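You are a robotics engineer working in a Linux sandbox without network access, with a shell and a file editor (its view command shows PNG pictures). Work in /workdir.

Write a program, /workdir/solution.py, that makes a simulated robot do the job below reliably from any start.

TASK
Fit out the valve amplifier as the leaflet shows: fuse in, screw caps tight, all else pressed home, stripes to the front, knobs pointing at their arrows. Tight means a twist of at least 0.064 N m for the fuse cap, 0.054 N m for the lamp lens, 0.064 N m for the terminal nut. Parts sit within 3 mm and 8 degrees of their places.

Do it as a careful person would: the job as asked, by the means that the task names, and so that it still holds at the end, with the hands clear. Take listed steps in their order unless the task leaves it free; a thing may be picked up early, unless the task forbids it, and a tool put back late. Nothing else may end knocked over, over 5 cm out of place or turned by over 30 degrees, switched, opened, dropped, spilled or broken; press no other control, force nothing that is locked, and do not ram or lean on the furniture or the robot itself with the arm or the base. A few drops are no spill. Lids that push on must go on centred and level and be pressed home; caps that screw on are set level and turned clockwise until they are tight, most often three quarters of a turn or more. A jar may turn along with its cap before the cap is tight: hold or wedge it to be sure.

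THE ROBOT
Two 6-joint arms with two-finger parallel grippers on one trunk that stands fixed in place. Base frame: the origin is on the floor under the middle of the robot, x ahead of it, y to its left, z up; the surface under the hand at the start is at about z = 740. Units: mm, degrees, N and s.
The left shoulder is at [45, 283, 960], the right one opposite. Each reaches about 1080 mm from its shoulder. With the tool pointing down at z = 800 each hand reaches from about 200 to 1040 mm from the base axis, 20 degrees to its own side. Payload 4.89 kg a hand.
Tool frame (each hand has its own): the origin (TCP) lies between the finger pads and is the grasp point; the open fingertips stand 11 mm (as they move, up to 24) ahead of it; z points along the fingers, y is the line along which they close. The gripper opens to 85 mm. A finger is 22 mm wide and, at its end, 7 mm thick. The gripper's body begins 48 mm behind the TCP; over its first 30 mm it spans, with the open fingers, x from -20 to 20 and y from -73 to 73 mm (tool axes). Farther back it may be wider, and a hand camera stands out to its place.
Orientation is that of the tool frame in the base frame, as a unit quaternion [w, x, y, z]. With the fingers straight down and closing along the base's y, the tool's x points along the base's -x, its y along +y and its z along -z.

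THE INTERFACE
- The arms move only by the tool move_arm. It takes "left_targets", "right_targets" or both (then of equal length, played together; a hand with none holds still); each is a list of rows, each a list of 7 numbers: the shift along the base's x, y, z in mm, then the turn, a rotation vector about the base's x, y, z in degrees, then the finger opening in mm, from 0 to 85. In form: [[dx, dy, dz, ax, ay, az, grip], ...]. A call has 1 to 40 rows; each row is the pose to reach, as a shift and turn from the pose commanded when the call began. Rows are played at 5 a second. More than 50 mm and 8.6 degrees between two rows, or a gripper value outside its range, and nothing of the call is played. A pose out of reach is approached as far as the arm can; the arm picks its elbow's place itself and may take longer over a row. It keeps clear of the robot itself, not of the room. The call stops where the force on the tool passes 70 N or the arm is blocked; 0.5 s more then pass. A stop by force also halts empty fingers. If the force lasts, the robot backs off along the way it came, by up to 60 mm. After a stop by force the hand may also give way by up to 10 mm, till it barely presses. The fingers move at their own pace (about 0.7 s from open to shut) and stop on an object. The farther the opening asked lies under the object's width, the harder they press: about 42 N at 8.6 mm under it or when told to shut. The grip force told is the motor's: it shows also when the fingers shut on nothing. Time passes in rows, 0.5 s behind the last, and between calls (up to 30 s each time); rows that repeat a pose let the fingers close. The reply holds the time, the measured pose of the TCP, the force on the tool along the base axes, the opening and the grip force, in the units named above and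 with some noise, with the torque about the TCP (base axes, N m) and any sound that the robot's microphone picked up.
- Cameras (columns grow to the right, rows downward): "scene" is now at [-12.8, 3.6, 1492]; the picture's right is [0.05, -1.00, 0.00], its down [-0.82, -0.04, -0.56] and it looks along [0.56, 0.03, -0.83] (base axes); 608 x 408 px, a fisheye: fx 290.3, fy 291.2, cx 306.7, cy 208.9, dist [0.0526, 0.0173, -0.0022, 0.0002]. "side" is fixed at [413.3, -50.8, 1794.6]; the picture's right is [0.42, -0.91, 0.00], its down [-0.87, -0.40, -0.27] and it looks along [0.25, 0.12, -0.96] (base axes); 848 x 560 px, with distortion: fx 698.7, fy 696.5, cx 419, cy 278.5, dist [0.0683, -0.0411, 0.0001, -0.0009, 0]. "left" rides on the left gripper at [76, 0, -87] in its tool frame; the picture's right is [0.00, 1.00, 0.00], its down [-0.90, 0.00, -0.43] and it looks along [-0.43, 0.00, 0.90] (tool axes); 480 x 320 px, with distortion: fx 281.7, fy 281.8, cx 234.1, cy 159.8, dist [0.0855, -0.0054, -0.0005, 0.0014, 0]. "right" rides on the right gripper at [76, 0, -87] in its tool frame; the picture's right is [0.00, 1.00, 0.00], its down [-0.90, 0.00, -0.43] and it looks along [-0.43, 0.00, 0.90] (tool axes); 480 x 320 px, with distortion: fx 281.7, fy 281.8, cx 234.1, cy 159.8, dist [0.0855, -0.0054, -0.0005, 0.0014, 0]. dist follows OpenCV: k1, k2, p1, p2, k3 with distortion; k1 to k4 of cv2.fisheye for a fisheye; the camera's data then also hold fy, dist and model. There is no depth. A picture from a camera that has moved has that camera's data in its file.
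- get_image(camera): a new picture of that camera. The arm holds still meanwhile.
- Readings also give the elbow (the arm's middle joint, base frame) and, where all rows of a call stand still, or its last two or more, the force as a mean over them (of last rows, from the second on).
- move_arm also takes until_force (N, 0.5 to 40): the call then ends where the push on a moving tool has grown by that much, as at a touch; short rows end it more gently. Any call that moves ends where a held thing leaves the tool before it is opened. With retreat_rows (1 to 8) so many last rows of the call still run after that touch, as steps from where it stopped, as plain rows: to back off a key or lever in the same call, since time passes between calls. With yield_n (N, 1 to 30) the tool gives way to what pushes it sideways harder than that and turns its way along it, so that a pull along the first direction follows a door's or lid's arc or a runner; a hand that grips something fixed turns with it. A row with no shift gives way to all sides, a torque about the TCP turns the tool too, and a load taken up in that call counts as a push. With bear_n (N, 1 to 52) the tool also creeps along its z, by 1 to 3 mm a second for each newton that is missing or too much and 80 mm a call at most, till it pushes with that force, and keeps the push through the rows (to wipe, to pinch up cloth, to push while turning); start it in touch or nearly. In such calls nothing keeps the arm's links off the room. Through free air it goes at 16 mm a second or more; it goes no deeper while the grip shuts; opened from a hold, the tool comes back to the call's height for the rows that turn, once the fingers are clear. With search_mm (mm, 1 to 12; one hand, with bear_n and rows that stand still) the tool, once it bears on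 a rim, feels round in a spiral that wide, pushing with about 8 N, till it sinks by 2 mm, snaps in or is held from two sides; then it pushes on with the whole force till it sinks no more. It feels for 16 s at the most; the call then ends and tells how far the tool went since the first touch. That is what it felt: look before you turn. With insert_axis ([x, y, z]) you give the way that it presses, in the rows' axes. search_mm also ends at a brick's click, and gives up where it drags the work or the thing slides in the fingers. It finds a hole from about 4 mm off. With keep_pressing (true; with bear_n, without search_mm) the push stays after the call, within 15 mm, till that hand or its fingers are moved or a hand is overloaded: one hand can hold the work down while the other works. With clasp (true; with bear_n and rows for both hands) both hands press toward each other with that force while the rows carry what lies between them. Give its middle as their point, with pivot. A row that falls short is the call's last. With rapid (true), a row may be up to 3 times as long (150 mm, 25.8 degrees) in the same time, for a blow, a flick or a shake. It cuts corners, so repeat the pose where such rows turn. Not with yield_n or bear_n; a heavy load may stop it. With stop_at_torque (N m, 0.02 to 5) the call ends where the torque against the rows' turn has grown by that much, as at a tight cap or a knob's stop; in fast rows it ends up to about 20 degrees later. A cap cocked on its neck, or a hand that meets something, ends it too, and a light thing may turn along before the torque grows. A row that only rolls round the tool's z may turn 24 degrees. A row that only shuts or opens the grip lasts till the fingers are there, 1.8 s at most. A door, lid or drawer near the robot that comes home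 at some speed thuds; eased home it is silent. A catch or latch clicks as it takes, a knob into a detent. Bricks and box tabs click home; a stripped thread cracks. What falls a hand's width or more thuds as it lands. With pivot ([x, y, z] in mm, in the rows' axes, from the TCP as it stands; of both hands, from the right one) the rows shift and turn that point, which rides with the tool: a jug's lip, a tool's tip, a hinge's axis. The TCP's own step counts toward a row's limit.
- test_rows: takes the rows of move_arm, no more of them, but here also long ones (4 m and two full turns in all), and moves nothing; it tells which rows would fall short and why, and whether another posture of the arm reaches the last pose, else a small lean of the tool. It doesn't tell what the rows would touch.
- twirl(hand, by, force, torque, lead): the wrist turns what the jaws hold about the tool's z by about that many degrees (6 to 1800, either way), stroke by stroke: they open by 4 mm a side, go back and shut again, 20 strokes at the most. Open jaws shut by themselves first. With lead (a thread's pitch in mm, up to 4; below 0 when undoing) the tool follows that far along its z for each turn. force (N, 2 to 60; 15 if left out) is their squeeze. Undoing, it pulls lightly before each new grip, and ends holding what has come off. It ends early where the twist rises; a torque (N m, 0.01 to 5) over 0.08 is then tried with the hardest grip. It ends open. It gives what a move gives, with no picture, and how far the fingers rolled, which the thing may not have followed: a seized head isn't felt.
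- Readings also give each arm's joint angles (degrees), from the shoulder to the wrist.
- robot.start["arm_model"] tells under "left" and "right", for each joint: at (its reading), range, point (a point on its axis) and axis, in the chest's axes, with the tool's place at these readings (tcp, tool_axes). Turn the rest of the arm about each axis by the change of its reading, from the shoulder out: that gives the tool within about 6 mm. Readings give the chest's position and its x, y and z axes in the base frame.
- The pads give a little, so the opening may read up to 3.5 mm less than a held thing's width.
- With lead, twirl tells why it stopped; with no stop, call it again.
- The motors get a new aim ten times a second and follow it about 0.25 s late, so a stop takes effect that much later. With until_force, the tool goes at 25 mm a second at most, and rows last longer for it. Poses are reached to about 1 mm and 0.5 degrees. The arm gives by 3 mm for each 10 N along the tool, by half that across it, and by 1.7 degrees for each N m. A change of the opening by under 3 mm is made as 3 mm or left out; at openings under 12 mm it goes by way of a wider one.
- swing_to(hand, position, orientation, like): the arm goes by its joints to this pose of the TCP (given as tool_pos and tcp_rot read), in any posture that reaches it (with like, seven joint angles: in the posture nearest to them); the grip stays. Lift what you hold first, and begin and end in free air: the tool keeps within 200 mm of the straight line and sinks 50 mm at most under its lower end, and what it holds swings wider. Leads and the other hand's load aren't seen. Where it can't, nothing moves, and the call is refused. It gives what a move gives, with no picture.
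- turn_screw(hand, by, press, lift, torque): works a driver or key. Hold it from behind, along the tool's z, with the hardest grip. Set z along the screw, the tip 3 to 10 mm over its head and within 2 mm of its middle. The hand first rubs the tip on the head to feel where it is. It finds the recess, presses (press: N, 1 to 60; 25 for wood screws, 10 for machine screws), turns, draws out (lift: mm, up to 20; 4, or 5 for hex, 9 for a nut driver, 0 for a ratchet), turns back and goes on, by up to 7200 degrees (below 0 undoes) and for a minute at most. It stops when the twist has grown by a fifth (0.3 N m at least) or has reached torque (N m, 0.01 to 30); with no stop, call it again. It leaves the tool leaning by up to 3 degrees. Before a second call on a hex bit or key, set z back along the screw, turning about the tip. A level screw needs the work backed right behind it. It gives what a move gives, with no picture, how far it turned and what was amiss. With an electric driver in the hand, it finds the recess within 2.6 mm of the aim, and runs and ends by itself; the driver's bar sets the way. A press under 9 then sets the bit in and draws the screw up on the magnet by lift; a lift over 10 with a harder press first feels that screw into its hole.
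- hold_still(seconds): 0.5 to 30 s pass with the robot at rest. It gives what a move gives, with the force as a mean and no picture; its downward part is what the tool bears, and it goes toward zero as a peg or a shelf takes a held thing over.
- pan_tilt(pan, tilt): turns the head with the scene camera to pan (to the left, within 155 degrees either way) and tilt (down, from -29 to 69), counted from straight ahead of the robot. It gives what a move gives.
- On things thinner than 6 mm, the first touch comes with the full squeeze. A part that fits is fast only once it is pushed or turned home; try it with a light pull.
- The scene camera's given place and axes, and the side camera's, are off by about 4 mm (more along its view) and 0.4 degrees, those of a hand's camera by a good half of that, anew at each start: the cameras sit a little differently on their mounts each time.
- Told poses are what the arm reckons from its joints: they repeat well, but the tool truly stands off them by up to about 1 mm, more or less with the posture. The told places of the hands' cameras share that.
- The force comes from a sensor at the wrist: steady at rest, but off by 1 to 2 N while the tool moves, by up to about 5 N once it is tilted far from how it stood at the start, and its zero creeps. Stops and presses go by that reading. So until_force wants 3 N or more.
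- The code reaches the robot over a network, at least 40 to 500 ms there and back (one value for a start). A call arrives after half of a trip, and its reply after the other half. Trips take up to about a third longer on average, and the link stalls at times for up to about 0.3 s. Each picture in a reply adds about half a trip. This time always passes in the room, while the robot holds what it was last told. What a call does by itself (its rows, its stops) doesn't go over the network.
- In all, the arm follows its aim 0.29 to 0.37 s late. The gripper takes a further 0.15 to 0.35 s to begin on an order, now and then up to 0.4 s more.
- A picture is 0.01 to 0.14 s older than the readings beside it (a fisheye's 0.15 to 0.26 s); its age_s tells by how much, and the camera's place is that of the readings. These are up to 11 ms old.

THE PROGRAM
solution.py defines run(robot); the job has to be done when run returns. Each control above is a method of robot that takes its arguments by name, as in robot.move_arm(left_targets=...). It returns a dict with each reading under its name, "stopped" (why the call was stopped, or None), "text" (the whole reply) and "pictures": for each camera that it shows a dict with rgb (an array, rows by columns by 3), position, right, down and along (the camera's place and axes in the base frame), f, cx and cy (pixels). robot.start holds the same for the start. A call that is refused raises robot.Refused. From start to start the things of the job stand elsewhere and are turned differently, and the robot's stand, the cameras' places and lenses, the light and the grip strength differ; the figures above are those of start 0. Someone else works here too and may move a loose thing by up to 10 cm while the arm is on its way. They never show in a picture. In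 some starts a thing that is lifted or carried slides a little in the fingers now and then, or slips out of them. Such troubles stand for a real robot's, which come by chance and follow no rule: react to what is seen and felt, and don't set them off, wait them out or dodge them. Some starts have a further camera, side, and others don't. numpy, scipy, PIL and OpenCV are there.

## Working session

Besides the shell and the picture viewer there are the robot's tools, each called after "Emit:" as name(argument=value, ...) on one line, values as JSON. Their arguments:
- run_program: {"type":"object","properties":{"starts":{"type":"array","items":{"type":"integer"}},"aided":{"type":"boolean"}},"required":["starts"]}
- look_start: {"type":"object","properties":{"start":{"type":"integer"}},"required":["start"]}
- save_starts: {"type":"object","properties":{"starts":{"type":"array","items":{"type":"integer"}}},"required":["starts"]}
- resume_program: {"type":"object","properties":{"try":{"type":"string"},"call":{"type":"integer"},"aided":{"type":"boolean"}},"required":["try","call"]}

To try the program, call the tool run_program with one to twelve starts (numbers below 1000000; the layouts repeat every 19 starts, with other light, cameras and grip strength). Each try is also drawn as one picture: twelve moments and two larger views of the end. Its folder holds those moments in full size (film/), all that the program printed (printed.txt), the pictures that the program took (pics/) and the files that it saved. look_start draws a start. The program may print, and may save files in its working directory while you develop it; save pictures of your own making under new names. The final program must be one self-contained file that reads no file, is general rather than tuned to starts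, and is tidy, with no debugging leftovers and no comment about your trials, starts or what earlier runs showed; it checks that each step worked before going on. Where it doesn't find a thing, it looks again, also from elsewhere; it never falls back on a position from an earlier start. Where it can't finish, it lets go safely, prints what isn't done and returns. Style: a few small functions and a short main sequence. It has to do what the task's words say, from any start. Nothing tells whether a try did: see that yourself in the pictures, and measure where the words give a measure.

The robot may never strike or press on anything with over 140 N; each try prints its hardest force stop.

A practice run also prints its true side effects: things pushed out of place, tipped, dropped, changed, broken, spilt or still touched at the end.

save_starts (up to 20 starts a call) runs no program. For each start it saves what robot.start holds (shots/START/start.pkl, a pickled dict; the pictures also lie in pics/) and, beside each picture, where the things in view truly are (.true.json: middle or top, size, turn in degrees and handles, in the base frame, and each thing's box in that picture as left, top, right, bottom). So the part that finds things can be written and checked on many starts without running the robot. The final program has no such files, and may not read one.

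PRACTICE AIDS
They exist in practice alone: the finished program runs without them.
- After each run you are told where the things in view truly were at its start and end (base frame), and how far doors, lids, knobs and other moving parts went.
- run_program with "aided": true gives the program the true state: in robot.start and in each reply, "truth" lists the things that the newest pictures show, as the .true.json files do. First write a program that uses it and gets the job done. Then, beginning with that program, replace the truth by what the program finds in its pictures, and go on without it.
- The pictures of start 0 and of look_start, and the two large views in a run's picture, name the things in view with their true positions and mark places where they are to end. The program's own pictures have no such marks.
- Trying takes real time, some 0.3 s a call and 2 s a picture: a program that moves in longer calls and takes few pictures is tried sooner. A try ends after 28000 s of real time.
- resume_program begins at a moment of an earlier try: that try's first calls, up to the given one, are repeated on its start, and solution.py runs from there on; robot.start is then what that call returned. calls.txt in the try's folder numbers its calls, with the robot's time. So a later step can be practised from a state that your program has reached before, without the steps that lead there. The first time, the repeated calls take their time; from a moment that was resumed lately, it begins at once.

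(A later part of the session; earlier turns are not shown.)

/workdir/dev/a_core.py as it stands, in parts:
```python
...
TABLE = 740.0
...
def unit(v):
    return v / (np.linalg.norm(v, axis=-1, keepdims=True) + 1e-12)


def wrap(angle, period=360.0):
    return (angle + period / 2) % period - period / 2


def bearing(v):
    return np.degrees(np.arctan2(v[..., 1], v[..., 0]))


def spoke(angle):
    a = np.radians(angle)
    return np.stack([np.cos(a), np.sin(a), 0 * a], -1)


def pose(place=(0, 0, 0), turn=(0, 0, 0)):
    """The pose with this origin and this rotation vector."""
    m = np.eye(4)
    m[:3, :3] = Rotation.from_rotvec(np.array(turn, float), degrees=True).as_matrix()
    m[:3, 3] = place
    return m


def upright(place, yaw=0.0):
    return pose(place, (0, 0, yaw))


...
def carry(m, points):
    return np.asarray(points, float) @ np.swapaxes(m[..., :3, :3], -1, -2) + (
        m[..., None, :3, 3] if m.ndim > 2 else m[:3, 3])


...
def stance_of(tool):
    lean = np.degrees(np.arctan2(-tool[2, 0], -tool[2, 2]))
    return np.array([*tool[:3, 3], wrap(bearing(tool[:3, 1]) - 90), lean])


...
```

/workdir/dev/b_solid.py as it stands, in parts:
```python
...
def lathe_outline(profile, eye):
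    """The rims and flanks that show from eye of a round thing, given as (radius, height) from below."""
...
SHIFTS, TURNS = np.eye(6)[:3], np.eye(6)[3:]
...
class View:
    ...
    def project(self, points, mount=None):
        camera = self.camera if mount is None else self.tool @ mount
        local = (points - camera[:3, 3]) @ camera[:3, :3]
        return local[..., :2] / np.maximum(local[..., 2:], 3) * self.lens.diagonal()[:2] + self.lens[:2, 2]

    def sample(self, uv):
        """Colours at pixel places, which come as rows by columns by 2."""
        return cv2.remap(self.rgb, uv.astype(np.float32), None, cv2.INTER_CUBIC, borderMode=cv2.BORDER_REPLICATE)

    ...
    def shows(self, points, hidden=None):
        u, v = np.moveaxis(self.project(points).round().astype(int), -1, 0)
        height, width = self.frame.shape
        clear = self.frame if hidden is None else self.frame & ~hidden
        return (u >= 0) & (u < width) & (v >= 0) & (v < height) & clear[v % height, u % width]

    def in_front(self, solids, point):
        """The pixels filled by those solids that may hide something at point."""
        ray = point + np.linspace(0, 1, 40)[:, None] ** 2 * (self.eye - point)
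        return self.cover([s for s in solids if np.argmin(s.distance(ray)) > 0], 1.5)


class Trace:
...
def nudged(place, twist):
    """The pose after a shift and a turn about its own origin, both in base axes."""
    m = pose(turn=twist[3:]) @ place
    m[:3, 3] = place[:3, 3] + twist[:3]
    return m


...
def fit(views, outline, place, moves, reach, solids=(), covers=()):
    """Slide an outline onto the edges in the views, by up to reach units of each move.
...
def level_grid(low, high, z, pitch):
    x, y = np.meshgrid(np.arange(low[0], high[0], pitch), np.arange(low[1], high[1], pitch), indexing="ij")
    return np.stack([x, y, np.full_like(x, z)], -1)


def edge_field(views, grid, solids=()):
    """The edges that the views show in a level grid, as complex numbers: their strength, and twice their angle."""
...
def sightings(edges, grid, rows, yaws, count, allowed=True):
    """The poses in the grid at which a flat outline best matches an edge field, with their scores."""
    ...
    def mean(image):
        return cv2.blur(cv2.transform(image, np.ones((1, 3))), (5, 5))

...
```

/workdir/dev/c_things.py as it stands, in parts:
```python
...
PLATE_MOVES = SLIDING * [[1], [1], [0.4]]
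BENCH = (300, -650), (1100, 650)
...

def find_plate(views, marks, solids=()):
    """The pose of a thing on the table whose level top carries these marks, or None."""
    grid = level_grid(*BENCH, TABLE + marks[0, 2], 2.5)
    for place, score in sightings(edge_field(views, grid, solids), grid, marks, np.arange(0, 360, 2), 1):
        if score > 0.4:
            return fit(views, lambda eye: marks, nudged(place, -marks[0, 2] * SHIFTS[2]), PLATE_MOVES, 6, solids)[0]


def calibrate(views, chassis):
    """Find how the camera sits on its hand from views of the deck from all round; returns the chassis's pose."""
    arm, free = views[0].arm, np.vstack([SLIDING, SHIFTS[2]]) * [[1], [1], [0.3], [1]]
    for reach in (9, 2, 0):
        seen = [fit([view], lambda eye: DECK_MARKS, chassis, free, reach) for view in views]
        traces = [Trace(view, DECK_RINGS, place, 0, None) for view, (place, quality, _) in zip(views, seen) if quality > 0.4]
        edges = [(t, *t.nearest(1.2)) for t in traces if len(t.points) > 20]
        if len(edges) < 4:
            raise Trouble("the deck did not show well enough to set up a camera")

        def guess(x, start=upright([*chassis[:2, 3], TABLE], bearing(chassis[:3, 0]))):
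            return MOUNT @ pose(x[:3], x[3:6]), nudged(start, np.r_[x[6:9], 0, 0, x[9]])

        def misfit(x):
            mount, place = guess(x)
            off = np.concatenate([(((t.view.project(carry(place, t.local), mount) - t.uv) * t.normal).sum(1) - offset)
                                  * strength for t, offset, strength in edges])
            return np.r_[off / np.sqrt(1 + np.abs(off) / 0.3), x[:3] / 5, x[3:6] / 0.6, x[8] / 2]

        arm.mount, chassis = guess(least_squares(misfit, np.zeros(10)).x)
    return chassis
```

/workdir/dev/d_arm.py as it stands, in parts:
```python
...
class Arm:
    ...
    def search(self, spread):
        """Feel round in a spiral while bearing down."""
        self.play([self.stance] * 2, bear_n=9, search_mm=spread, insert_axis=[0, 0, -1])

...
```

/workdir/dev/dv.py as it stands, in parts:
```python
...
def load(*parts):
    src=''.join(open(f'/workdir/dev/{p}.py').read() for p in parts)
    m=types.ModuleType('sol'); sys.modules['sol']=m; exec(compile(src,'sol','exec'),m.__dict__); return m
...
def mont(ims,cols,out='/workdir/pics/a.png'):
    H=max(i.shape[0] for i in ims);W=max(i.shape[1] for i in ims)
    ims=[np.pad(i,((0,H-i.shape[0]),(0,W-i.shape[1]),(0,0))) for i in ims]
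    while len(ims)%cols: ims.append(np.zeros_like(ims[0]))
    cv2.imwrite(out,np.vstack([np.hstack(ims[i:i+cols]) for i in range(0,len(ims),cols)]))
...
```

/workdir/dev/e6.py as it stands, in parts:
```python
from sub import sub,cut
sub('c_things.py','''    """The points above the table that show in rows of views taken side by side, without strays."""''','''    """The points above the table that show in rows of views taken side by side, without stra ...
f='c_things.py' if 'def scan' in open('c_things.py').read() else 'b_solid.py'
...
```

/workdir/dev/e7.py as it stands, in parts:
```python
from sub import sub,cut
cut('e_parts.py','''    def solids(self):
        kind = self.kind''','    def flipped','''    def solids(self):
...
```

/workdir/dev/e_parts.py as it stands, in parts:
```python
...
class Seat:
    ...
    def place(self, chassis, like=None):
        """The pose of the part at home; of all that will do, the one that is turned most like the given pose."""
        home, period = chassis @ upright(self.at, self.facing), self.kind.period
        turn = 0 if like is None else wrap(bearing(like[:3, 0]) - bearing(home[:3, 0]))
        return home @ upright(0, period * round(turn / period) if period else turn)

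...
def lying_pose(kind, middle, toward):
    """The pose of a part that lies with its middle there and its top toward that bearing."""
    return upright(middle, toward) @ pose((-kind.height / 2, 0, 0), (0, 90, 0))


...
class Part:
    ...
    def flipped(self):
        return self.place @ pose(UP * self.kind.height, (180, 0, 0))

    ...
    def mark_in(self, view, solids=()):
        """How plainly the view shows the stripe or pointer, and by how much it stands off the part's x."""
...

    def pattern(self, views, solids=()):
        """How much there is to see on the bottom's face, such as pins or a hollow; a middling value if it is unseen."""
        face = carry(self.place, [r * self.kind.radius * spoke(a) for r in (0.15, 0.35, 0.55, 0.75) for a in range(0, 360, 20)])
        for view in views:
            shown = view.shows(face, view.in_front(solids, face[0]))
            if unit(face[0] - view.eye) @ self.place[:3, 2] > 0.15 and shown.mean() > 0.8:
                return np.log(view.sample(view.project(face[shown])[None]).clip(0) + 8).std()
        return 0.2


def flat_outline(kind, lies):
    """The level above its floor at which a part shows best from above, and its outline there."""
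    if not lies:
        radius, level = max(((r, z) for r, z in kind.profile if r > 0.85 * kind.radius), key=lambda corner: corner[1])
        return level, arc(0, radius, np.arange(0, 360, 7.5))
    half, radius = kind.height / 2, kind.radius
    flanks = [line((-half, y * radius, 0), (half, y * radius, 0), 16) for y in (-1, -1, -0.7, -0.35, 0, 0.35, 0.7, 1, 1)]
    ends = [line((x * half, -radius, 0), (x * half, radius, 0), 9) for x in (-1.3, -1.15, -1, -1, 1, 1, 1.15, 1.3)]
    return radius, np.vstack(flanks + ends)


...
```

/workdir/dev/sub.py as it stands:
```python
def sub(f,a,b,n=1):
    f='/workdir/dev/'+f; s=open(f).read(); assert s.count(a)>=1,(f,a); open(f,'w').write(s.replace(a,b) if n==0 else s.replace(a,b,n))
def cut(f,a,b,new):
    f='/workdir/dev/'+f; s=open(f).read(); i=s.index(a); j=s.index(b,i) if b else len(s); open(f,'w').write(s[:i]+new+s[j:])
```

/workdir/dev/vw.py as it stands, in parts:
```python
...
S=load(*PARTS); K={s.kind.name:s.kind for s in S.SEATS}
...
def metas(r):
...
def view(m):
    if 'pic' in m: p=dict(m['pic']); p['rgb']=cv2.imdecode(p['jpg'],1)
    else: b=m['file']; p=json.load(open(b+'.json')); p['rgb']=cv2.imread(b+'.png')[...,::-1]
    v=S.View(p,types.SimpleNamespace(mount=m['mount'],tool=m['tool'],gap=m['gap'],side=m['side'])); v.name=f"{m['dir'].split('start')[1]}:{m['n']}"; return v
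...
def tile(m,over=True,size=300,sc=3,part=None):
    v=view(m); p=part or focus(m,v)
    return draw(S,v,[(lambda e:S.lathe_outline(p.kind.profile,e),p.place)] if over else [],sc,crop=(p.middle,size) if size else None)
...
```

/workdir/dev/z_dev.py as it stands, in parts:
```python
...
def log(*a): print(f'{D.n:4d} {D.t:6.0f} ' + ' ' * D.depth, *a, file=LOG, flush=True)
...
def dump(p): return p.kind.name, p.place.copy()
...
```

```bash
cd /workdir/dev; grep -h "find_bottom ->" ../runs/029_start*/log.txt | cut -c1-170 | head -50; python - <<'E'
from vw import *
M=metas('29:77'); m=M[765]; print([t for t in m['truth'] if 'can' in t['name'] or 'cap' in t['name']])
E
```

```text
 160    241   find_bottom -> fuse cap [ 511.2 -317.3  749.1] L-160 q0.48 | err [1.2 0.7 0.1] yaw -160 tilt 90
 499   1427   find_bottom -> capacitor [436.5 177.  753.4] L-95 q0.54 | err [ 0.5 -0.  -0.6] yaw 175 tilt 90
 518   1476   find_bottom -> capacitor [ 531.1 -286.4  753.4] L-125 q0.54 | err [ 0.1 -0.4 -0.6] yaw 145 tilt 90
 580   1602   find_bottom -> capacitor [686.9 100.9 753.4] L162 q0.45 | err [-0.1  0.9 -0.6] yaw -120 tilt 90
 603   1652   find_bottom -> capacitor [ 592.4 -289.9  753.4] L-18 q0.45 | err [-0.6  1.1 -0.6] yaw -108 tilt 90
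 704   1852   find_bottom -> screening can [ 539.9 -420.3  755. ] L177 q0.56 | err [-0.1 -0.3  0. ] yaw -3 tilt 90
 754   1950   find_bottom -> screening can [ 588.1 -173.9  755. ] L176 q0.43 | err [0.1 0.1 0. ] yaw -4 tilt 90
 774   2019   find_bottom -> screening can [ 612.5 -230.7  755. ] L-49 q0.43 | err [-0.5  0.3  0. ] yaw -139 tilt 90
 508   1500   find_bottom -> capacitor [562.2 217.8 753.4] L-173 q0.67 | err [ 1.2 -0.2 -0.6] yaw 99 tilt 90
 668   1801   find_bottom -> screening can [ 688.3 -125.5  755. ] L-113 q0.47 | err [0.3 1.5 0. ] yaw -23 tilt 90
 718   1923   find_bottom -> screening can [ 784.7 -130.   755. ] L73 q0.52 | err [-0.3  0.   0. ] yaw -107 tilt 90
 169    272   find_bottom -> fuse cap [ 688.5 -149.3  749.1] L-180 q0.40 | err [1.5 0.7 0.1] yaw -180 tilt 90
 195    339   find_bottom -> fuse cap [ 614.4 -180.6  749.1] L-15 q0.40 | err [-1.6  0.4  0.1] yaw 80 tilt 88
 533   1582   find_bottom -> capacitor [497.3 191.8 753.4] L-144 q0.52 | err [-0.7 -0.2 -0.6] yaw 126 tilt 90
 591   1710   find_bottom -> capacitor [819.3 307.1 753.4] L103 q0.52 | err [ 0.3  0.1 -0.6] yaw 13 tilt 90
 693   1931   find_bottom -> screening can [ 432.6 -349.9  755. ] L-133 q0.46 | err [1.6 1.1 0. ] yaw 48 tilt 90
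 719   2043   find_bottom -> screening can [ 587.6 -216.6  755. ] L-146 q0.46 | err [1.6 0.4 0. ] yaw -56 tilt 90
 765   2154   find_bottom -> screening can [ 482.8 -144.3  755. ] L-161 q0.37 | err [ 2.8 -0.3  0. ] yaw -162 tilt 90
1002   2660   find_bottom -> screening can [ 505.3 -198.8  755. ] L75 q0.52 | err [-0.7  0.2  0. ] yaw -15 tilt 90
 161    245   find_bottom -> fuse cap [ 608.2 -114.5  749.1] L-125 q0.35 | err [ 0.2 -1.5  0.1] yaw -124 tilt 90
 498   1466   find_bottom -> capacitor [494.9 215.5 753.4] L-87 q0.50 | err [ 0.9 -0.5 -0.6] yaw -177 tilt 90
 560   1594   find_bottom -> capacitor [827.6 354.4 753.4] L48 q0.51 | err [ 0.6 -1.6 -0.6] yaw -41 tilt 90
 661   1802   find_bottom -> screening can [ 415.8 -158.1  755. ] L112 q0.42 | err [ 0.8 -1.1  0. ] yaw -67 tilt 90
 708   1912   find_bottom -> screening can [ 519.2 -257.8  755. ] L-27 q0.50 | err [ 1.2 -1.8  0. ] yaw 153 tilt 90
 503   1477   find_bottom -> capacitor [412.7 366.9 753.4] L-107 q0.49 | err [-0.3  0.9 -0.6] yaw 163 tilt 90
 555   1586   find_bottom -> capacitor [473.4  75.7 753.4] L17 q0.53 | err [ 0.4  0.7 -0.6] yaw -73 tilt 90
 653   1798   find_bottom -> screening can [442.8 -87.8 755. ] L76 q0.46 | err [-0.2  0.2  0. ] yaw -104 tilt 90
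 702   1910   find_bottom -> screening can [ 507.6 -111.   755. ] L93 q0.51 | err [-0.4  3.   0. ] yaw -87 tilt 90
 531   1478   find_bottom -> capacitor [477.7 327.4 753.4] L117 q0.62 | err [-0.3  0.4 -0.6] yaw 27 tilt 90
 586   1589   find_bottom -> capacitor [478.9 190.2 753.4] L133 q0.54 | err [-0.1 -0.8 -0.6] yaw 43 tilt 90
 685   1779   find_bottom -> screening can [ 628.4 -266.8  755. ] L-109 q0.35 | err [-0.6 -1.8  0. ] yaw 71 tilt 90
 742   1918   find_bottom -> screening can [ 761.  -127.5  755. ] L-93 q0.36 | err [0.  2.5 0. ] yaw 87 tilt 90
 814   2042   find_bottom -> screening can [ 776.9 -127.8  755. ] L-92 q0.40 | err [0.9 3.2 0. ] yaw -2 tilt 90
 834   2094   find_bottom -> screening can [ 615.9 -155.2  755. ] L-92 q0.40 | err [-0.1 -0.2  0. ] yaw -3 tilt 90
 548   1576   find_bottom -> capacitor [478.2 356.2 753.4] L47 q0.60 | err [ 0.2 -0.8 -0.6] yaw 129 tilt 90
 599   1680   find_bottom -> capacitor [485.2  43.9 753.4] L-90 q0.54 | err [ 0.2 -0.1 -0.6] yaw -180 tilt 90
 713   1915   find_bottom -> screening can [ 543.9 -289.9  755. ] L-41 q0.39 | err [-1.1  0.1  0. ] yaw 139 tilt 90
 761   2023   find_bottom -> screening can [ 783.1 -157.9  755. ] L167 q0.44 | err [0.1 0.1 0. ] yaw -13 tilt 90
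 486   1338   find_bottom -> capacitor [548.7 165.3 753.4] L-11 q0.59 | err [-0.3  0.3 -0.6] yaw -100 tilt 90
 499   1371   find_bottom -> capacitor [546.8 155.7 753.4] L-11 q0.59 | err [-0.2 -0.3 -0.6] yaw -101 tilt 90
 519   1416   find_bottom -> capacitor [ 653.1 -205.1  753.4] L-11 q0.59 | err [-0.9 -0.1  0.4] yaw -101 tilt 90
 579   1534   find_bottom -> capacitor [624.5 169.8 753.4] L180 q0.51 | err [ 0.5 -0.2  0.4] yaw -90 tilt 90
 604   1594   find_bottom -> capacitor [ 657.4 -195.5  753.4] L-60 q0.51 | err [ 0.4 -0.5  0.4] yaw 30 tilt 90
 710   1794   find_bottom -> screening can [ 528.8 -252.1  755. ] L-162 q0.51 | err [-1.2 -0.1  0. ] yaw 18 tilt 90
 761   1901   find_bottom -> screening can [ 792.4 -247.8  755. ] L74 q0.26 | err [ 4.4 -1.8  0. ] yaw -117 tilt 90
 493   1420   find_bottom -> capacitor [462.4 164.3 753.4] L-79 q0.56 | err [ 0.4 -0.7 -0.6] yaw -169 tilt 90
 549   1533   find_bottom -> capacitor [504.4  27.  753.4] L-145 q0.55 | err [ 0.4 -0.  -0.6] yaw 126 tilt 90
 651   1735   find_bottom -> screening can [ 545.5 -189.2  755. ] L-122 q0.41 | err [1.5 0.8 0. ] yaw 58 tilt 90
 761   1940   find_bottom -> screening can [ 777.7 -300.1  755. ] L-41 q0.39 | err [-1.3 -0.1  0. ] yaw 140 tilt 90
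 489   1566   find_bottom -> capacitor [542.3 310.9 753.4] L-149 q0.57 | err [ 0.3 -0.1 -0.6] yaw 122 tilt 90
[{'name': 'filter capacitor', 'centre': [698.0, -3.0, 812.0], 'size': [27.0, 27.0, 65.0], 'yaw': 90.0, 'tilt': 0, 'foot_top_z': [779.0, 844.0]}, {'name': 'filter capacitor', 'centre': [698.0, 93.0, 812.0], 'size': [27.0, 27.0, 65.0], 'yaw': 90.0, 'tilt': 0, 'foot_top_z': [779.0, 844.0]}, {'name': 'screening can', 'centre': [637.0, 74.0, 819.0], 'size': [30.0, 30.0, 58.0], 'yaw': 109.0, 'tilt': 0, 'foot_top_z': [790.0, 848.0]}, {'name': 'screening can', 'centre': [480.0, -144.0, 755.0], 'size': [30.0, 30.0, 58.0], 'yaw': -162.0, 'tilt': 90, 'foot_top_z': [740.0, 770.0]}, {'name': 'fuse cap', 'centre': [578.0, 173.0, 815.0], 'size': [19.0, 19.0, 26.0], 'yaw': -120.0, 'tilt': 0, 'foot_top_z': [802.0, 828.0]}]
```

```bash
cd /workdir/dev; cat > t55.py <<'E'
from vw import *
import re
D=[]
for f in sorted(glob.glob('/workdir/runs/02[5-9]_start*/log.txt')):
    L=[l for l in open(f) if 'find_bottom ->' in l]
    if not L: continue
    M=metas(f[:-8])
    for l in L:
        n=int(l.split()[0]); ks=[k for k in M if k<=n][-2:]
        m=re.search(r'-> ([a-z ]+) \[(.*?)\] L(\S+)',l); kind=K[m[1]]; c=np.array(m[2].split(),float); b=float(m[3])
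        mid=c+S.spoke(b)*kind.pins/2
        D.append(dict(name=f[14:-8],n=n,kind=m[1],place=S.lying_pose(kind,mid,b),ms=[M[k] for k in ks],line=l))
pickle.dump(D,open('/workdir/ends.pkl','wb')); print(len(D))
E
time python t55.py
cat > t56.py <<'E'
from vw import *
D=pickle.load(open('/workdir/ends.pkl','rb'))
def feat(p,views):
    face=S.carry(p.place,[r*p.kind.radius*S.spoke(a) for r in (0.15,0.35,0.55,0.75) for a in range(0,360,20)])
    for v in views:
        shown=v.shows(face); sq=S.unit(face[0]-v.eye)@p.place[:3,2]
        if sq>0.15 and shown.mean()>0.8:
            c=np.log(v.sample(v.project(face[shown])[None]).clip(0)+8)
            g=c.mean(-1); ref=np.log(np.median(v.rgb)+8)
            return c.std(), np.percentile(g,20)-ref, np.median(g)-ref, np.percentile(g,90)-ref,sq
    return [np.nan]*5
R={}
for d in D:
    vs=[view(m) for m in d['ms']]; p=S.Part(K[d['kind']],d['place'])
    R.setdefault(d['kind'],[]).append((d['name'],d['n'],np.array([feat(p,vs),feat(S.Part(p.kind,p.flipped()),vs)])))
pickle.dump(R,open('/workdir/ends_f.pkl','wb'))
np.set_printoptions(precision=2,suppress=True,linewidth=200)
for k,r in R.items():
    a=np.array([x[2] for x in r]); print(k,len(r))
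    for i,nm in enumerate(['std','p20','med','p90','sq']):
        print('  ',nm,'bottom',np.nanpercentile(a[:,0,i],[0,5,50,95,100]),'top',np.nanpercentile(a[:,1,i],[0,5,50,95,100]),'diff',np.sort(a[:,0,i]-a[:,1,i])[[0,1,2,3,len(a)//2,-6,-5,-4,-3,-2,-1]])
E
python t56.py
```

```text
216
capacitor 102
   std bottom [0.06 0.35 0.46 0.58 0.62] top [0.03 0.04 0.06 0.23 0.62] diff [-0.35 -0.34 -0.09 -0.04  0.4   0.53  0.53  0.55  0.56   nan   nan]
   p20 bottom [-1.46 -1.4  -1.15 -0.79 -0.49] top [-1.02 -0.76 -0.34 -0.09  0.08] diff [-1.29 -1.25 -1.18 -1.16 -0.81 -0.13 -0.12  0.17  0.49   nan   nan]
   med bottom [-1.36 -1.27 -1.01 -0.64 -0.38] top [-0.82 -0.63 -0.3  -0.07  0.1 ] diff [-1.19 -1.15 -1.11 -1.11 -0.71 -0.13 -0.1  -0.08  0.07   nan   nan]
   p90 bottom [-0.94 -0.73 -0.27  0.18  0.38] top [-0.7  -0.51 -0.25  0.04  0.36] diff [-1.03 -0.92 -0.66 -0.64  0.01  0.49  0.57  0.58  0.66   nan   nan]
   sq bottom [0.17 0.4  0.68 0.7  0.72] top [0.17 0.39 0.68 0.7  0.72] diff [-0.51 -0.31 -0.29 -0.29 -0.    0.48  0.51  0.51  0.51   nan   nan]
screening can 96
   std bottom [0.09 0.21 0.32 0.51 0.58] top [0.03 0.04 0.07 0.21 0.59] diff [-0.5   0.01  0.09  0.1   0.25  0.47  0.48  0.49  0.5   0.54   nan]
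   p20 bottom [-2.08 -2.02 -1.67 -1.3  -0.45] top [-1.91 -0.65 -0.43 -0.22 -0.12] diff [-1.79 -1.77 -1.68 -1.66 -1.24 -0.91 -0.9  -0.8   0.96  1.46   nan]
   med bottom [-1.93 -1.86 -1.37 -0.99 -0.41] top [-1.77 -0.62 -0.41 -0.19 -0.11] diff [-1.67 -1.65 -1.55 -1.53 -0.97 -0.47 -0.24 -0.19  0.28  1.37   nan]
   p90 bottom [-1.75 -1.62 -1.12 -0.38 -0.15] top [-1.37 -0.57 -0.36 -0.08  0.08] diff [-1.53 -1.49 -1.4  -1.3  -0.73  0.16  0.19  0.29  0.37  0.99   nan]
   sq bottom [0.18 0.4  0.67 0.69 0.7 ] top [0.16 0.18 0.67 0.69 0.71] diff [-0.3  -0.29 -0.27 -0.27  0.    0.49  0.49  0.5   0.53  0.54   nan]
fuse cap 18
   std bottom [0.09 0.21 0.4  0.48 0.48] top [0.05 0.05 0.06 0.15 0.43] diff [-0.34  0.17  0.2   0.28  0.35  0.37  0.37  0.38  0.41  0.42  0.42]
   p20 bottom [-2.47 -2.47 -1.89 -1.15 -0.93] top [-1.37 -1.01 -0.78 -0.55 -0.52] diff [-1.67 -1.66 -1.64 -1.63 -1.18 -0.94 -0.89 -0.77 -0.62  0.01  0.18]
   med bottom [-2.25 -2.22 -1.65 -1.06 -0.73] top [-1.11 -0.94 -0.73 -0.51 -0.49] diff [-1.54 -1.51 -1.44 -1.44 -0.93 -0.61 -0.6  -0.59 -0.55 -0.02  0.18]
   p90 bottom [-1.53 -1.5  -0.96 -0.68 -0.48] top [-0.88 -0.88 -0.64 -0.43 -0.33] diff [-0.82 -0.76 -0.72 -0.7  -0.31 -0.17 -0.15 -0.08 -0.07  0.03  0.4 ]
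   sq bottom [0.16 0.17 0.53 0.74 0.74] top [0.51 0.52 0.73 0.75 0.75] diff [-0.59 -0.58 -0.51 -0.24 -0.    0.    0.    0.19  0.2   0.21  0.21]
real	0m1.795s
user	0m1.665s
sys	0m0.245s
```

```bash
cd /workdir/dev; cat > t57.py <<'E'
from vw import *
D={(d['name'],d['n']):d for d in pickle.load(open('/workdir/ends.pkl','rb'))}
R=pickle.load(open('/workdir/ends_f.pkl','rb')); T=[]
np.set_printoptions(precision=2,suppress=True,linewidth=200)
for k,r in R.items():
    for name,n,a in r:
        df=a[0,1]-a[1,1]
        if not df<-0.3:
            print(k,name,n,a[0],a[1]); d=D[name,n]; p=S.Part(K[k],d['place'])
            for m in d['ms']:
                v=view(m); t=tile(m,False,220,1.8,p); T.append(t)
                q=v.project(p.place[:3,3])-v.project(p.middle); t=T[-1]=np.ascontiguousarray(t); cv2.circle(t,tuple((q*1.8+110).astype(int)),2,(0,0,255),-1)
mont(T,8)
E
python t57.py
```

```text
capacitor 025_start38 408 [ 0.06 -0.6  -0.58 -0.54  0.45] [ 0.4  -0.76 -0.64 -0.19  0.46]
capacitor 025_start41 523 [ 0.33 -1.06 -0.97 -0.8   0.68] [ 0.19 -0.8  -0.67 -0.51  0.45]
capacitor 025_start56 404 [ 0.28 -0.53 -0.44 -0.3   0.68] [ 0.62 -1.02 -0.07  0.36  0.65]
capacitor 025_start56 495 [ 0.46 -0.85 -0.64 -0.15  0.46] [ 0.3  -0.68 -0.42 -0.3   0.68]
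capacitor 027_start57 621 [ 0.38 -1.09 -1.   -0.25  0.69] [ 0.42 -0.97 -0.82 -0.14  0.18]
capacitor 027_start57 700 [ 0.46 -0.83 -0.74  0.04  0.46] [ 0.05 -0.7  -0.66 -0.62  0.46]
capacitor 028_start63 563 [nan nan nan nan nan] [ 0.06 -0.2  -0.16 -0.14  0.49]
capacitor 028_start73 626 [ 0.43 -1.28 -1.16 -0.47  0.67] [nan nan nan nan nan]
capacitor 028_start76 557 [ 0.44 -0.85 -0.73 -0.12  0.45] [ 0.06 -0.66 -0.63 -0.59  0.45]
capacitor 029_start77 591 [ 0.29 -0.54 -0.45 -0.23  0.2 ] [ 0.11 -0.39 -0.32 -0.27  0.44]
screening can 025_start38 727 [ 0.09 -0.71 -0.66 -0.61  0.44] [ 0.59 -1.67 -0.94 -0.41  0.44]
screening can 028_start73 794 [nan nan nan nan nan] [ 0.09 -0.42 -0.4  -0.36  0.7 ]
screening can 029_start77 765 [ 0.29 -0.45 -0.41 -0.38  0.65] [ 0.28 -1.91 -1.77 -1.37  0.67]
fuse cap 025_start53 187 [ 0.09 -1.18 -1.12 -1.04  0.73] [ 0.43 -1.37 -1.11 -0.33  0.53]
fuse cap 027_start72 191 [ 0.23 -0.93 -0.73 -0.48  0.53] [ 0.06 -0.94 -0.91 -0.88  0.73]
```

View /workdir/pics/a.png

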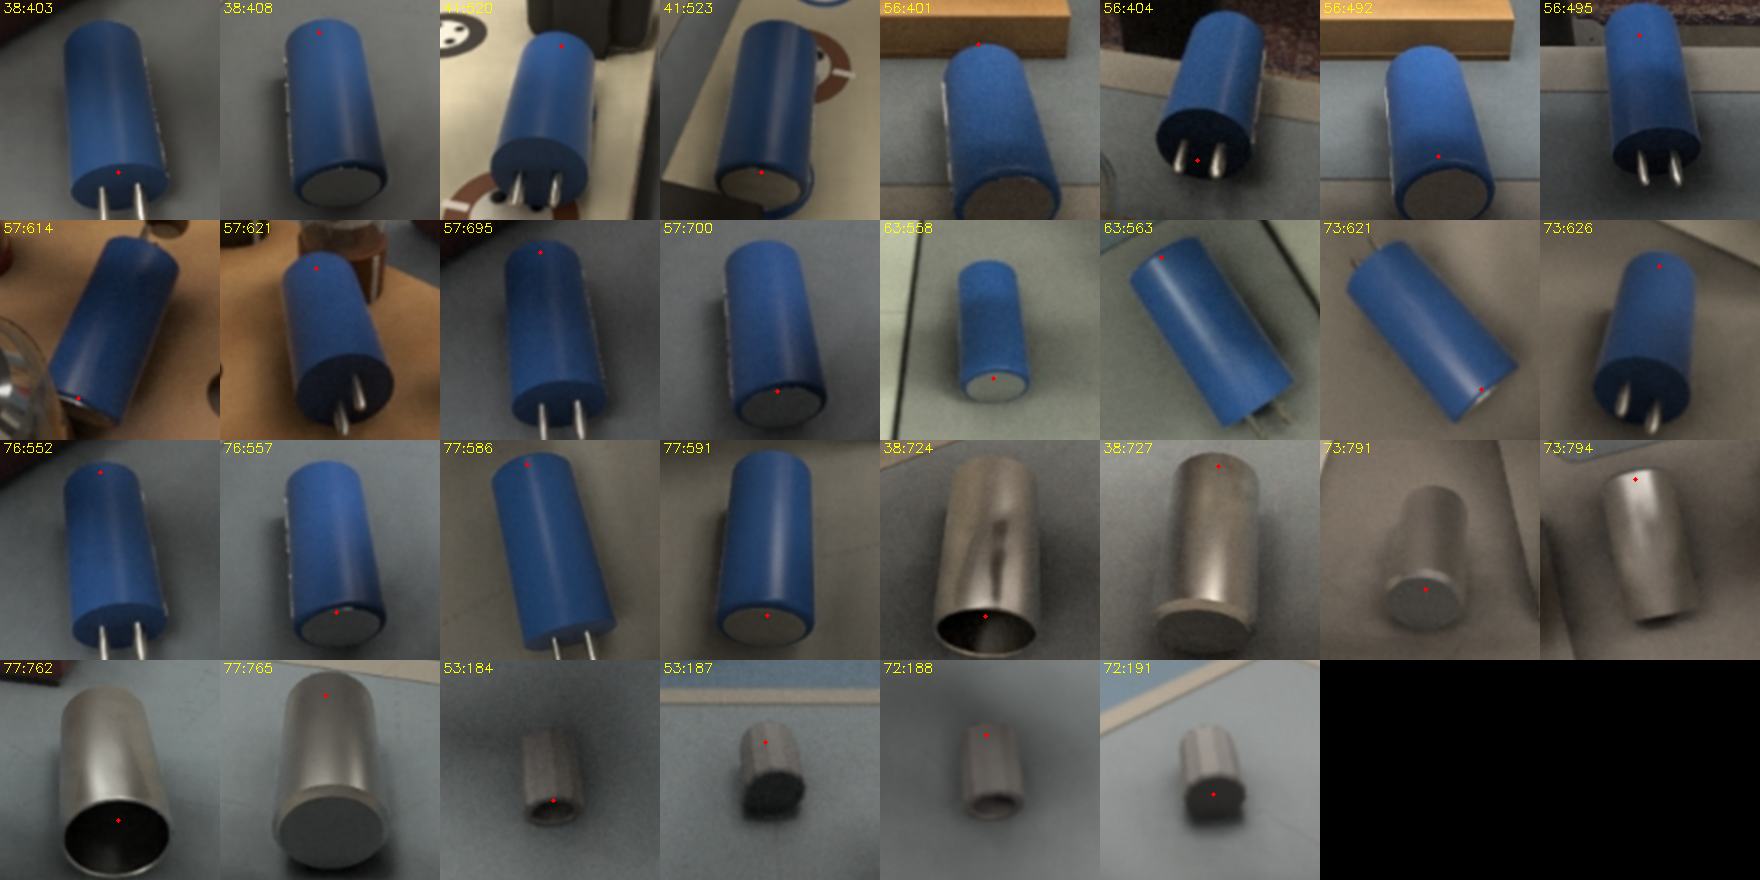

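```bash
cd /workdir/dev; cat > e8.py <<'E'
from sub import sub,cut
# 1. re-surveys
cut('c_things.py','def find_plate','def calibrate','''def find_plate(views, marks, former, solids):
    """The pose of a thing on the table whose level top carries these marks, or None. It is tried at its former pose first."""
    if former is not None:
        place, quality, _ = fit(views, lambda eye: marks, former, PLATE_MOVES, 4, covers=solids)
        if quality > 0.3:
            return place
    grid = level_grid(*BENCH, TABLE + marks[0, 2], 2.5)
    yaws, least = (np.arange(0, 360, 2), 0.4) if former is None else (bearing(former[:3, 0]) + np.arange(-40, 41, 2), 0.25)
    for place, score in sightings(edge_field(views, grid), grid, marks, yaws, 1):
        if score > least:
            return fit(views, lambda eye: marks, nudged(place, -marks[0, 2] * SHIFTS[2]), PLATE_MOVES, 6)[0]


''')
# 4. ends
cut('e_parts.py','    def pattern','def flat_outline','''    def pattern(self, views, solids=()):
        """How much the bottom's face looks like one, with pins or a dark hollow: 0 if it is unseen, less if it is plain."""
        face = carry(self.place, [r * self.kind.radius * spoke(a) for r in (0.15, 0.35, 0.55, 0.75) for a in range(0, 360, 20)])
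        for view in views:
            shown, square = view.shows(face, view.in_front(solids, face[0])), unit(face[0] - view.eye) @ self.place[:3, 2]
            if square > 0.15 and shown.mean() > 0.8:
                shades = np.log((view.sample(view.project(face[shown])[None]).clip(0) + 8) / (np.median(view.rgb) + 8))
                return square * (shades.std() - 0.3 * np.percentile(shades.mean(-1), 20) - 0.45)
        return 0


''')
E
cat > t58.py <<'E'
from vw import *
import collections
H=pickle.load(open('/workdir/held.pkl','rb'))
R=collections.defaultdict(list); MK=collections.defaultdict(list)
for m in H:
    if m['err'] is not None and m['tt']['tilt']>90: continue
    v=view(m); p=S.Part(K[m['load'][0]],m['load'][1]); ahead=S.spoke(S.stance_of(m['tool'])[3])
    moves=np.c_[[ahead,S.UP,0.15*m['tool'][:3,1]],np.zeros((3,3))]
    pl,q,n=S.fit([v],lambda e:S.lathe_outline(p.kind.profile,e),S.pose(-4*S.UP)@p.place,moves,12)
    sl=(pl-p.place)[:3,3]; ray=S.unit(p.middle-v.eye); sl2=sl-0.7*(sl@ray)*ray
    e=m['err'] if m['err'] is not None else np.zeros(3)
    R[p.kind.name].append((np.linalg.norm(sl2),q,sl@ahead,sl[2],-e@ahead,-e[2],int(m['dir'].split('start')[1]),m['n']))
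    if p.kind.pins and p.kind.mark and m['err'] is not None:
        c,t=p.mark_in(v); tr=p.place@S.upright(0,t); sq=abs(S.unit((v.eye-p.middle)[:2])@tr[:2,0])
        dy=S.wrap(S.bearing(p.place[:3,0])-90-m['tt']['yaw'])
        if c>0.3: MK[p.kind.name].append((sq,t+dy,dy,c))
np.set_printoptions(precision=2,suppress=True,linewidth=200)
for k,r in R.items():
    r=np.array(r); print(k,len(r),'norm pct',np.percentile(r[:,0],[10,50,90,95]),'q',np.percentile(r[:,1],[1,10,50]))
    for x in r[(r[:,0]>2.5)|(np.abs(r[:,4])>2.5)|(np.abs(r[:,5])>4)][:14]: print('     ',x)
for k,r in MK.items():
    r=np.array(r); print(k,len(r))
    for lo,hi in((0,.6),(.6,.8),(.8,.95),(.95,1.1)):
        s=r[(r[:,0]>lo)&(r[:,0]<=hi)]
        if len(s): print('   ',lo,hi,len(s),np.percentile(s[:,1],[0,10,50,90,100]),'prior',np.percentile(s[:,2],[0,10,50,90,100]))
E
python t58.py; grep -n "survey\|TROUBLE" ../runs/029_start79/log.txt | cut -c1-220
```

```text
fuse 44 norm pct [0.24 0.48 1.1  2.85] q [0.32 0.53 0.74]
      [  3.14   0.29  -5.97   7.93  -0.39  -0.1   53.   150.  ]
      [  5.53   0.36  -7.54  -0.64   0.25   0.33  71.   158.  ]
      [  4.29   0.36   6.92  -0.58  -0.79   0.22  73.   154.  ]
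fuse cap 43 norm pct [0.29 0.49 0.86 1.07] q [0.44 0.5  0.6 ]
lamp lens 43 norm pct [0.46 0.83 1.39 1.52] q [0.49 0.55 0.65]
black nut 43 norm pct [1.17 1.46 1.83 1.95] q [0.49 0.56 0.64]
red nut 42 norm pct [1.1  1.41 1.78 1.92] q [0.46 0.51 0.6 ]
knob 125 norm pct [0.22 0.38 0.75 0.83] q [0.52 0.56 0.63]
      [  3.79   0.7   -1.26  -4.58   0.11   5.1   57.   518.  ]
      [  8.98   0.68  -7.82  -4.47   7.98   4.1   69.   508.  ]
      [  7.08   0.69  11.96  -6.73 -12.66   6.1   85.   463.  ]
capacitor 77 norm pct [0.31 0.77 2.11 2.89] q [0.42 0.51 0.6 ]
      [  2.78   0.48  -2.49   6.7   -0.25  -0.1   39.   435.  ]
      [  9.08   0.39   2.71 -16.15  -3.39  14.54  41.   424.  ]
      [  2.65   0.51  -2.5    6.44  -0.63  -0.5   43.   618.  ]
      [  3.24   0.44  -2.78   7.72  -0.19  -0.1   49.   580.  ]
      [  2.81   0.63   1.41  -6.03  -0.4    3.7   72.   831.  ]
      [  4.34   0.65   1.43  -8.35  -0.47   6.1   78.   591.  ]
      [  3.2    0.52  -2.07   7.19   0.48   0.6   81.   621.  ]
driver valve 74 norm pct [0.5  0.74 1.05 1.16] q [0.44 0.54 0.63]
      [  2.05   0.54   3.14  -1.26  -3.9    2.5   39.   591.  ]
screening can 72 norm pct [0.28 0.71 1.25 1.32] q [0.44 0.51 0.61]
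rectifier 36 norm pct [0.7  1.51 2.25 2.56] q [0.45 0.5  0.59]
      [  2.61   0.56  -1.75   6.15  -0.02   0.2   52.   623.  ]
      [  1.67   0.6   -1.07  -1.38  -0.41   4.9   69.   883.  ]
      [  3.24   0.46  -1.89   7.31  -0.29  -0.5   71.   772.  ]
      [  2.54   0.48  -1.61   5.83  -0.63   0.4   73.   879.  ]
      [  1.31   0.62  -1.34  -0.32   0.49   4.1   78.   776.  ]
output valve 69 norm pct [0.36 0.87 2.85 4.35] q [0.33 0.41 0.51]
      [  4.89   0.37   0.43  -8.24   0.02   9.1   41.   888.  ]
      [  4.28   0.44   4.49 -10.8    0.12   0.9   52.   648.  ]
      [  2.74   0.41   0.1   -4.24   0.36   3.2   45.   768.  ]
      [  3.28   0.44   2.93  -7.7   -0.31   0.2   51.   849.  ]
      [  2.36   0.43  -0.31  -3.39   0.18   4.3   55.   764.  ]
      [  8.11   0.31   6.51 -18.78  -0.05  -0.4   63.   841.  ]
      [  4.39   0.46  -0.75  -6.05  -1.34   9.9   69.   931.  ]
      [  5.2    0.39   2.91 -11.1    0.77   0.1   79.   808.  ]
      [  0.91   0.47   1.27  -0.32  -2.96   4.7   79.   919.  ]
      [  3.78   0.34   3.18  -8.84  -0.    -0.1   80.   796.  ]
output valve 63
    0.6 0.8 38 [-3.46 -1.77  0.11  1.84  2.55] prior [-0.82 -0.49 -0.08  0.34  0.71]
    0.8 0.95 25 [-1.36 -0.95 -0.05  1.25  3.82] prior [-1.18 -0.39  0.24  1.12  4.73]
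capacitor 36
    0.6 0.8 36 [-4.05 -2.7   0.18  2.53  3.03] prior [-0.93 -0.47 -0.04  0.82  0.97]
rectifier 23
    0.6 0.8 23 [-3.52 -1.67  0.08  1.45  2.48] prior [-0.44 -0.38 -0.15  0.35  0.44]
1:   0      0  survey 
22: 131    173  survey -> chassis [640.4  94.2] -90.3 rack [568.7 339.7] 0.7 cloud 54235 red nut 497,77 0.83*0.60; lamp lens 493,-67 0.78*0.54; knob 680,-160 0.58*0.61; knob 664,-115 0.57*0.62; black nut 516,-164 0.65*0.
375: 846   2242  TROUBLE the output valve is not in its seat ['run', 'fill_all', 'fill', 'is_home']
378: 847   2244  survey 
380: 902   2317  survey -> chassis [639.6  94.1] 90.0 rack [568.6 339.5] 0.9 cloud 54235 output valve 634,182 0.29*0.34
416: 975   2512  TROUBLE the output valve does not go in ['run', 'fill_all', 'fill', 'advance', 'install', 'lower_into']
422: 986   2532  survey 
423:1042   2608  survey -> chassis [639.8  94.2] 89.8 rack [568.7 339.7] 0.8 cloud 54235 output valve 638,185 0.29*0.34
427:1047   2620  TROUBLE the output valve is not where it was seen ['run', 'fill_all', 'fill', 'advance', 'take_hold', 'locate']
430:1048   2622  survey 
431:1104   2698  survey -> chassis [639.8  94.3] 89.8 rack [568.6 339.6] 0.8 cloud 54235 output valve 638,185 0.29*0.34
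436:1114   2726  TROUBLE the fingers did not close on the output valve ['run', 'fill_all', 'fill', 'advance', 'take_hold']
```

```bash
cd /workdir/dev; sed -n 340,420p ../runs/029_start79/log.txt | grep -v merit | cut -c1-220
```

```text
 772   2060   take_hold left [673.3 375.  834.   45.7   0. ] w43 o57 c6.0 to [637.8 182.3 790.4]
 777   2068    refit -> output valve [673.  375.5 807. ] S-179 q0.42 | err [ 1.  -0.5  0. ] dyaw -0 tilt 0 n94
 777   2068    mark_in -> 0.00 -180.0
 782   2078   install 
 787   2084    refit_chassis -> [-0.5  0.3  0. ] 0.0 q0.78 n54 err [-0.1 -0.5] HELD output valve [638.2 182.8 867.1] S180 q0.00 | err [ 0.2 -0.2  0.1] dyaw -0 tilt 0 gap 41.3
 787   2084    mark_in -> 0.48 -2.5
 789   2090    sink -> 6.2 F9 [637.2 182.5 870.9  44.7  -0.2] [0.2, -2.9, 0.6]
 790   2093    sink -> 4.3 F18 [637.5 182.3 869.   44.7   0. ] [0.5, -3.8, 0.7]
 792   2096   press 
 795   2104    heard snap
 795   2104    sink -> 0.1 F25 [638.8 182.2 922.4  44.7   0. ] [-0.5, -2.3, 2.5]
 796   2106   is_home -> True output valve [637.2 182.5 837.4] S180 q0.00 | err [ -0.8  -0.5 -29.6] dyaw -0 tilt 0
 796   2106  fill =========== 16 output valve real 1476 cpu 116
 796   2106   take_hold left [674.1 307.  834.  -29.3   0. ] w43 o57 c6.0 to [636.9   6.3 790.4]
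 800   2112    refit -> output valve [674.2 307.3 807. ] S-179 q0.44 | err [ 1.2 -0.7  0. ] dyaw -0 tilt 0 n94
 800   2112    mark_in -> 0.78 0.4
 804   2122   install 
 808   2128    refit_chassis -> [0.2 0.4 0.1] -0.0 q0.77 n46 err [ 0.5 -0.3] HELD output valve [637.6   6.5 868.1] S180 q0.00 | err [ 0.6 -0.5  0.1] dyaw 5 tilt 0 gap 42.0
 808   2128    mark_in -> 0.53 -4.8
 810   2133    sink -> 12.6 F9 [638.1   6.1 877.3 -30.1  -0.1] [0.2, -2.7, 0.7]
 813   2137    is_caught -> False 1.7 [ 0.3 -3.1  0.4] [ 0.5 -1.3 -0.3]
 814   2155    search l [639.4, 5.5, 876.6] [-0.2, -2.0, 6.6]  [[1.2, -1.3, -0.5]]
 817   2159    is_caught -> True 4.7 [-1.  -4.4  4.6] [0.5 0.2 4.5]
 818   2162    sink -> 11.7 F18 [640.7   5.  876.4 -30.4  -0.1] [1.3, -1.7, 1.1]
 821   2166    is_caught -> False 0.7 [ 0.5 -3.4  0.3] [ 0.2 -2.4  1.3]
 824   2172    sink -> 13.2 F9 [638.    5.6 877.9 -30.3   0.2] [-0.1, -2.8, 0.4]
 827   2176    is_caught -> False 0.1 [ 0.1 -2.2 -0.8] [ 0.  -2.  -0.2]
 828   2193    search l [642.3, 1.3, 874.5] [5.8, 3.9, 6.2]  [[4.6, -4.7, -3.4]]
 831   2197    is_caught -> False -4.6 [4.5 3.1 3.7] [ 1.2 -0.3  6.8]
 834   2203    sink -> 10.6 F9 [637.4   7.  875.3 -23.5   0.2] [0.5, -3.0, 0.9]
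 837   2208    is_caught -> False -0.5 [ 0.7 -2.2  0. ] [ 0.  -2.4 -0.4]
 838   2225    search l [639.1, 3.5, 872.4] [-0.3, -5.5, 4.7]  [[1.6, -3.3, -2.8]]
 839   2228    sink -> 7.2 F18 [640.    2.8 871.9 -21.6   0.1] [1.9, -4.8, -0.2]
 841   2231   press 
 845   2241    sink -> -16.4 F25 [637.    5.8 905.9 -14.8   0.1] [-0.7, -2.0, 1.1]
 846   2242  TROUBLE the output valve is not in its seat ['run', 'fill_all', 'fill', 'is_home']
 846   2242  last reply: t: 2242.1 left_tool_pos: [636.8, 6.2, 945.1] left_tcp_rot: [-0.003, 0.129, 0.992, -0.003] left_contact_force: [-0.3, -1.9, -0.3] left_moment: [0.28, -0.04, -0.03] left_finger_gap: 0.0 left_grip_f
 846   2242  let_go 
 847   2244  survey 
 902   2317  survey -> chassis [639.6  94.1] 90.0 rack [568.6 339.5] 0.9 cloud 54235 output valve 634,182 0.29*0.34
 902   2317  fill =========== 16 output valve real 1699 cpu 127
 902   2317   find_mark 
 905   2332    refit -> output valve [639.1 184.1 837. ] S0 q0.31 | err [2.1 1.1 0. ] dyaw -180 tilt 0 n122
 905   2332    mark_in -> 0.97 -176.6
 905   2332   take_hold right [639.1 184.1 864.  -41.6   0. ] w43 o57 c6.0 to [642.7 182.1 790. ]
 910   2340    refit -> output valve [638.2 185.5 837. ] S-177 q0.32 | err [1.2 2.5 0. ] dyaw 3 tilt 0 n92
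 910   2340    mark_in -> 0.00 -180.0
 914   2350   heard pop
 914   2350   install 
 919   2358    refit_chassis -> [-4.7  0.3 -1.9] 0.9 q0.36 n33 err [-5.1 -0.5] HELD output valve [642.8 182.6 866.7] S-0 q0.34 | err [ 1.8 -2.4  4.7] dyaw -0 tilt 0 gap 41.3
 919   2358    mark_in -> 0.03 -25.2
 921   2362    sink -> 21.0 F9 [636.2 182.6 883.5 135.8  -0. ] [1.0, 0.0, 0.8]
 924   2366    is_caught -> False 0.1 [ 0.2  0.3 -0.2] [ 0.7 -0.3 -1.3]
 925   2384    search r [638.7, 180.0, 881.5] [-3.7, 0.6, 6.4]  [[2.2, -2.5, -1.9]]
 928   2388    is_caught -> True 5.4 [-0.3  3.4  3.6] [-4.  -0.5  5. ]
 929   2391    sink -> 19.1 F18 [639.9 180.  881.6 136.2  -0.3] [-0.1, 0.3, 1.0]
 932   2395    is_caught -> False 2.6 [1.1 0.1 1.8] [-2.  -0.5  1. ]
 935   2400    sink -> 20.4 F9 [635.8 182.2 882.9 136.2  -0.4] [1.1, -0.5, 0.8]
 938   2404    is_caught -> False -0.0 [ 0.7 -0.3 -0.8] [ 0.4  0.  -0.7]
 939   2421    search r [641.1, 183.6, 880.5] [-6.6, -5.5, 7.5]  [[4.4, 0.9, -2.4]]
 942   2426    is_caught -> True 5.1 [-6.1 -3.4  5.8] [-8.7 -8.   6.3]
 943   2429    sink -> 16.2 F18 [643.8 185.3 878.7 136.   -0.3] [0.1, 0.3, 1.7]
 946   2433    is_caught -> False 1.3 [ 1.  -0.1  2.1] [-0.2 -0.8  0. ]
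 949   2438    sink -> 17.9 F9 [636.1 182.4 880.4 142.8   0.1] [0.2, -0.5, 1.2]
 952   2443    is_caught -> False 0.2 [ 0.4 -0.2 -1.2] [ 0.4 -0.5 -1.2]
 953   2460    search r [641.2, 181.4, 877.2] [-5.6, -5.8, 9.1]  [[4.9, -0.9, -3.1]]
 956   2464    is_caught -> True 3.1 [-5.8 -5.6  5.7] [-6.7 -8.8  4.7]
 957   2468    sink -> 12.9 F18 [643.  181.7 875.4 142.3   0.7] [-1.2, -3.4, 2.9]
 960   2472    is_caught -> False 0.7 [ 0.6  0.2 -1. ] [ 0.8 -0.8  1.5]
 963   2478    sink -> 14.2 F9 [637.1 183.2 876.7 128.9  -0. ] [0.3, -0.1, 0.9]
 966   2482    is_caught -> False 0.5 [ 0.7 -0.2 -1.2] [ 0.2 -0.4 -1.2]
 967   2499    search r [638.3, 179.8, 875.7] [2.1, 0.9, 6.6]  [[0.8, -3.2, -0.8]]
 970   2504    is_caught -> True 3.6 [1.5 1.  4.4] [-1.5 -1.1  5.3]
 971   2507    sink -> 13.4 F18 [638.5 179.9 875.9 129.1  -0. ] [0.6, -0.1, 1.2]
 974   2511    is_caught -> False -0.0 [ 0.6 -0.2 -0.1] [ 0.7 -0.3 -0.9]
 975   2512  TROUBLE the output valve does not go in ['run', 'fill_all', 'fill', 'advance', 'install', 'lower_into']
 975   2512  last reply: t: 2512.0 left_tool_pos: [279.8, 639.7, 1079.5] left_tcp_rot: [0.001, -0.173, 0.985, 0.001] left_contact_force: [-0.4, -1.8, 0.4] left_moment: [0.27, -0.07, 0.0] left_finger_gap: 85.2 left_grip_f
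 975   2512  let_go 
 976   2513   set_down [638.3 185.4 864.4 -41.6  -0. ]
 981   2524    sink -> 11.8 F5 [638.7 185.6 876.2 -41.6  -0.1] [0.8, 0.2, 0.8]
```

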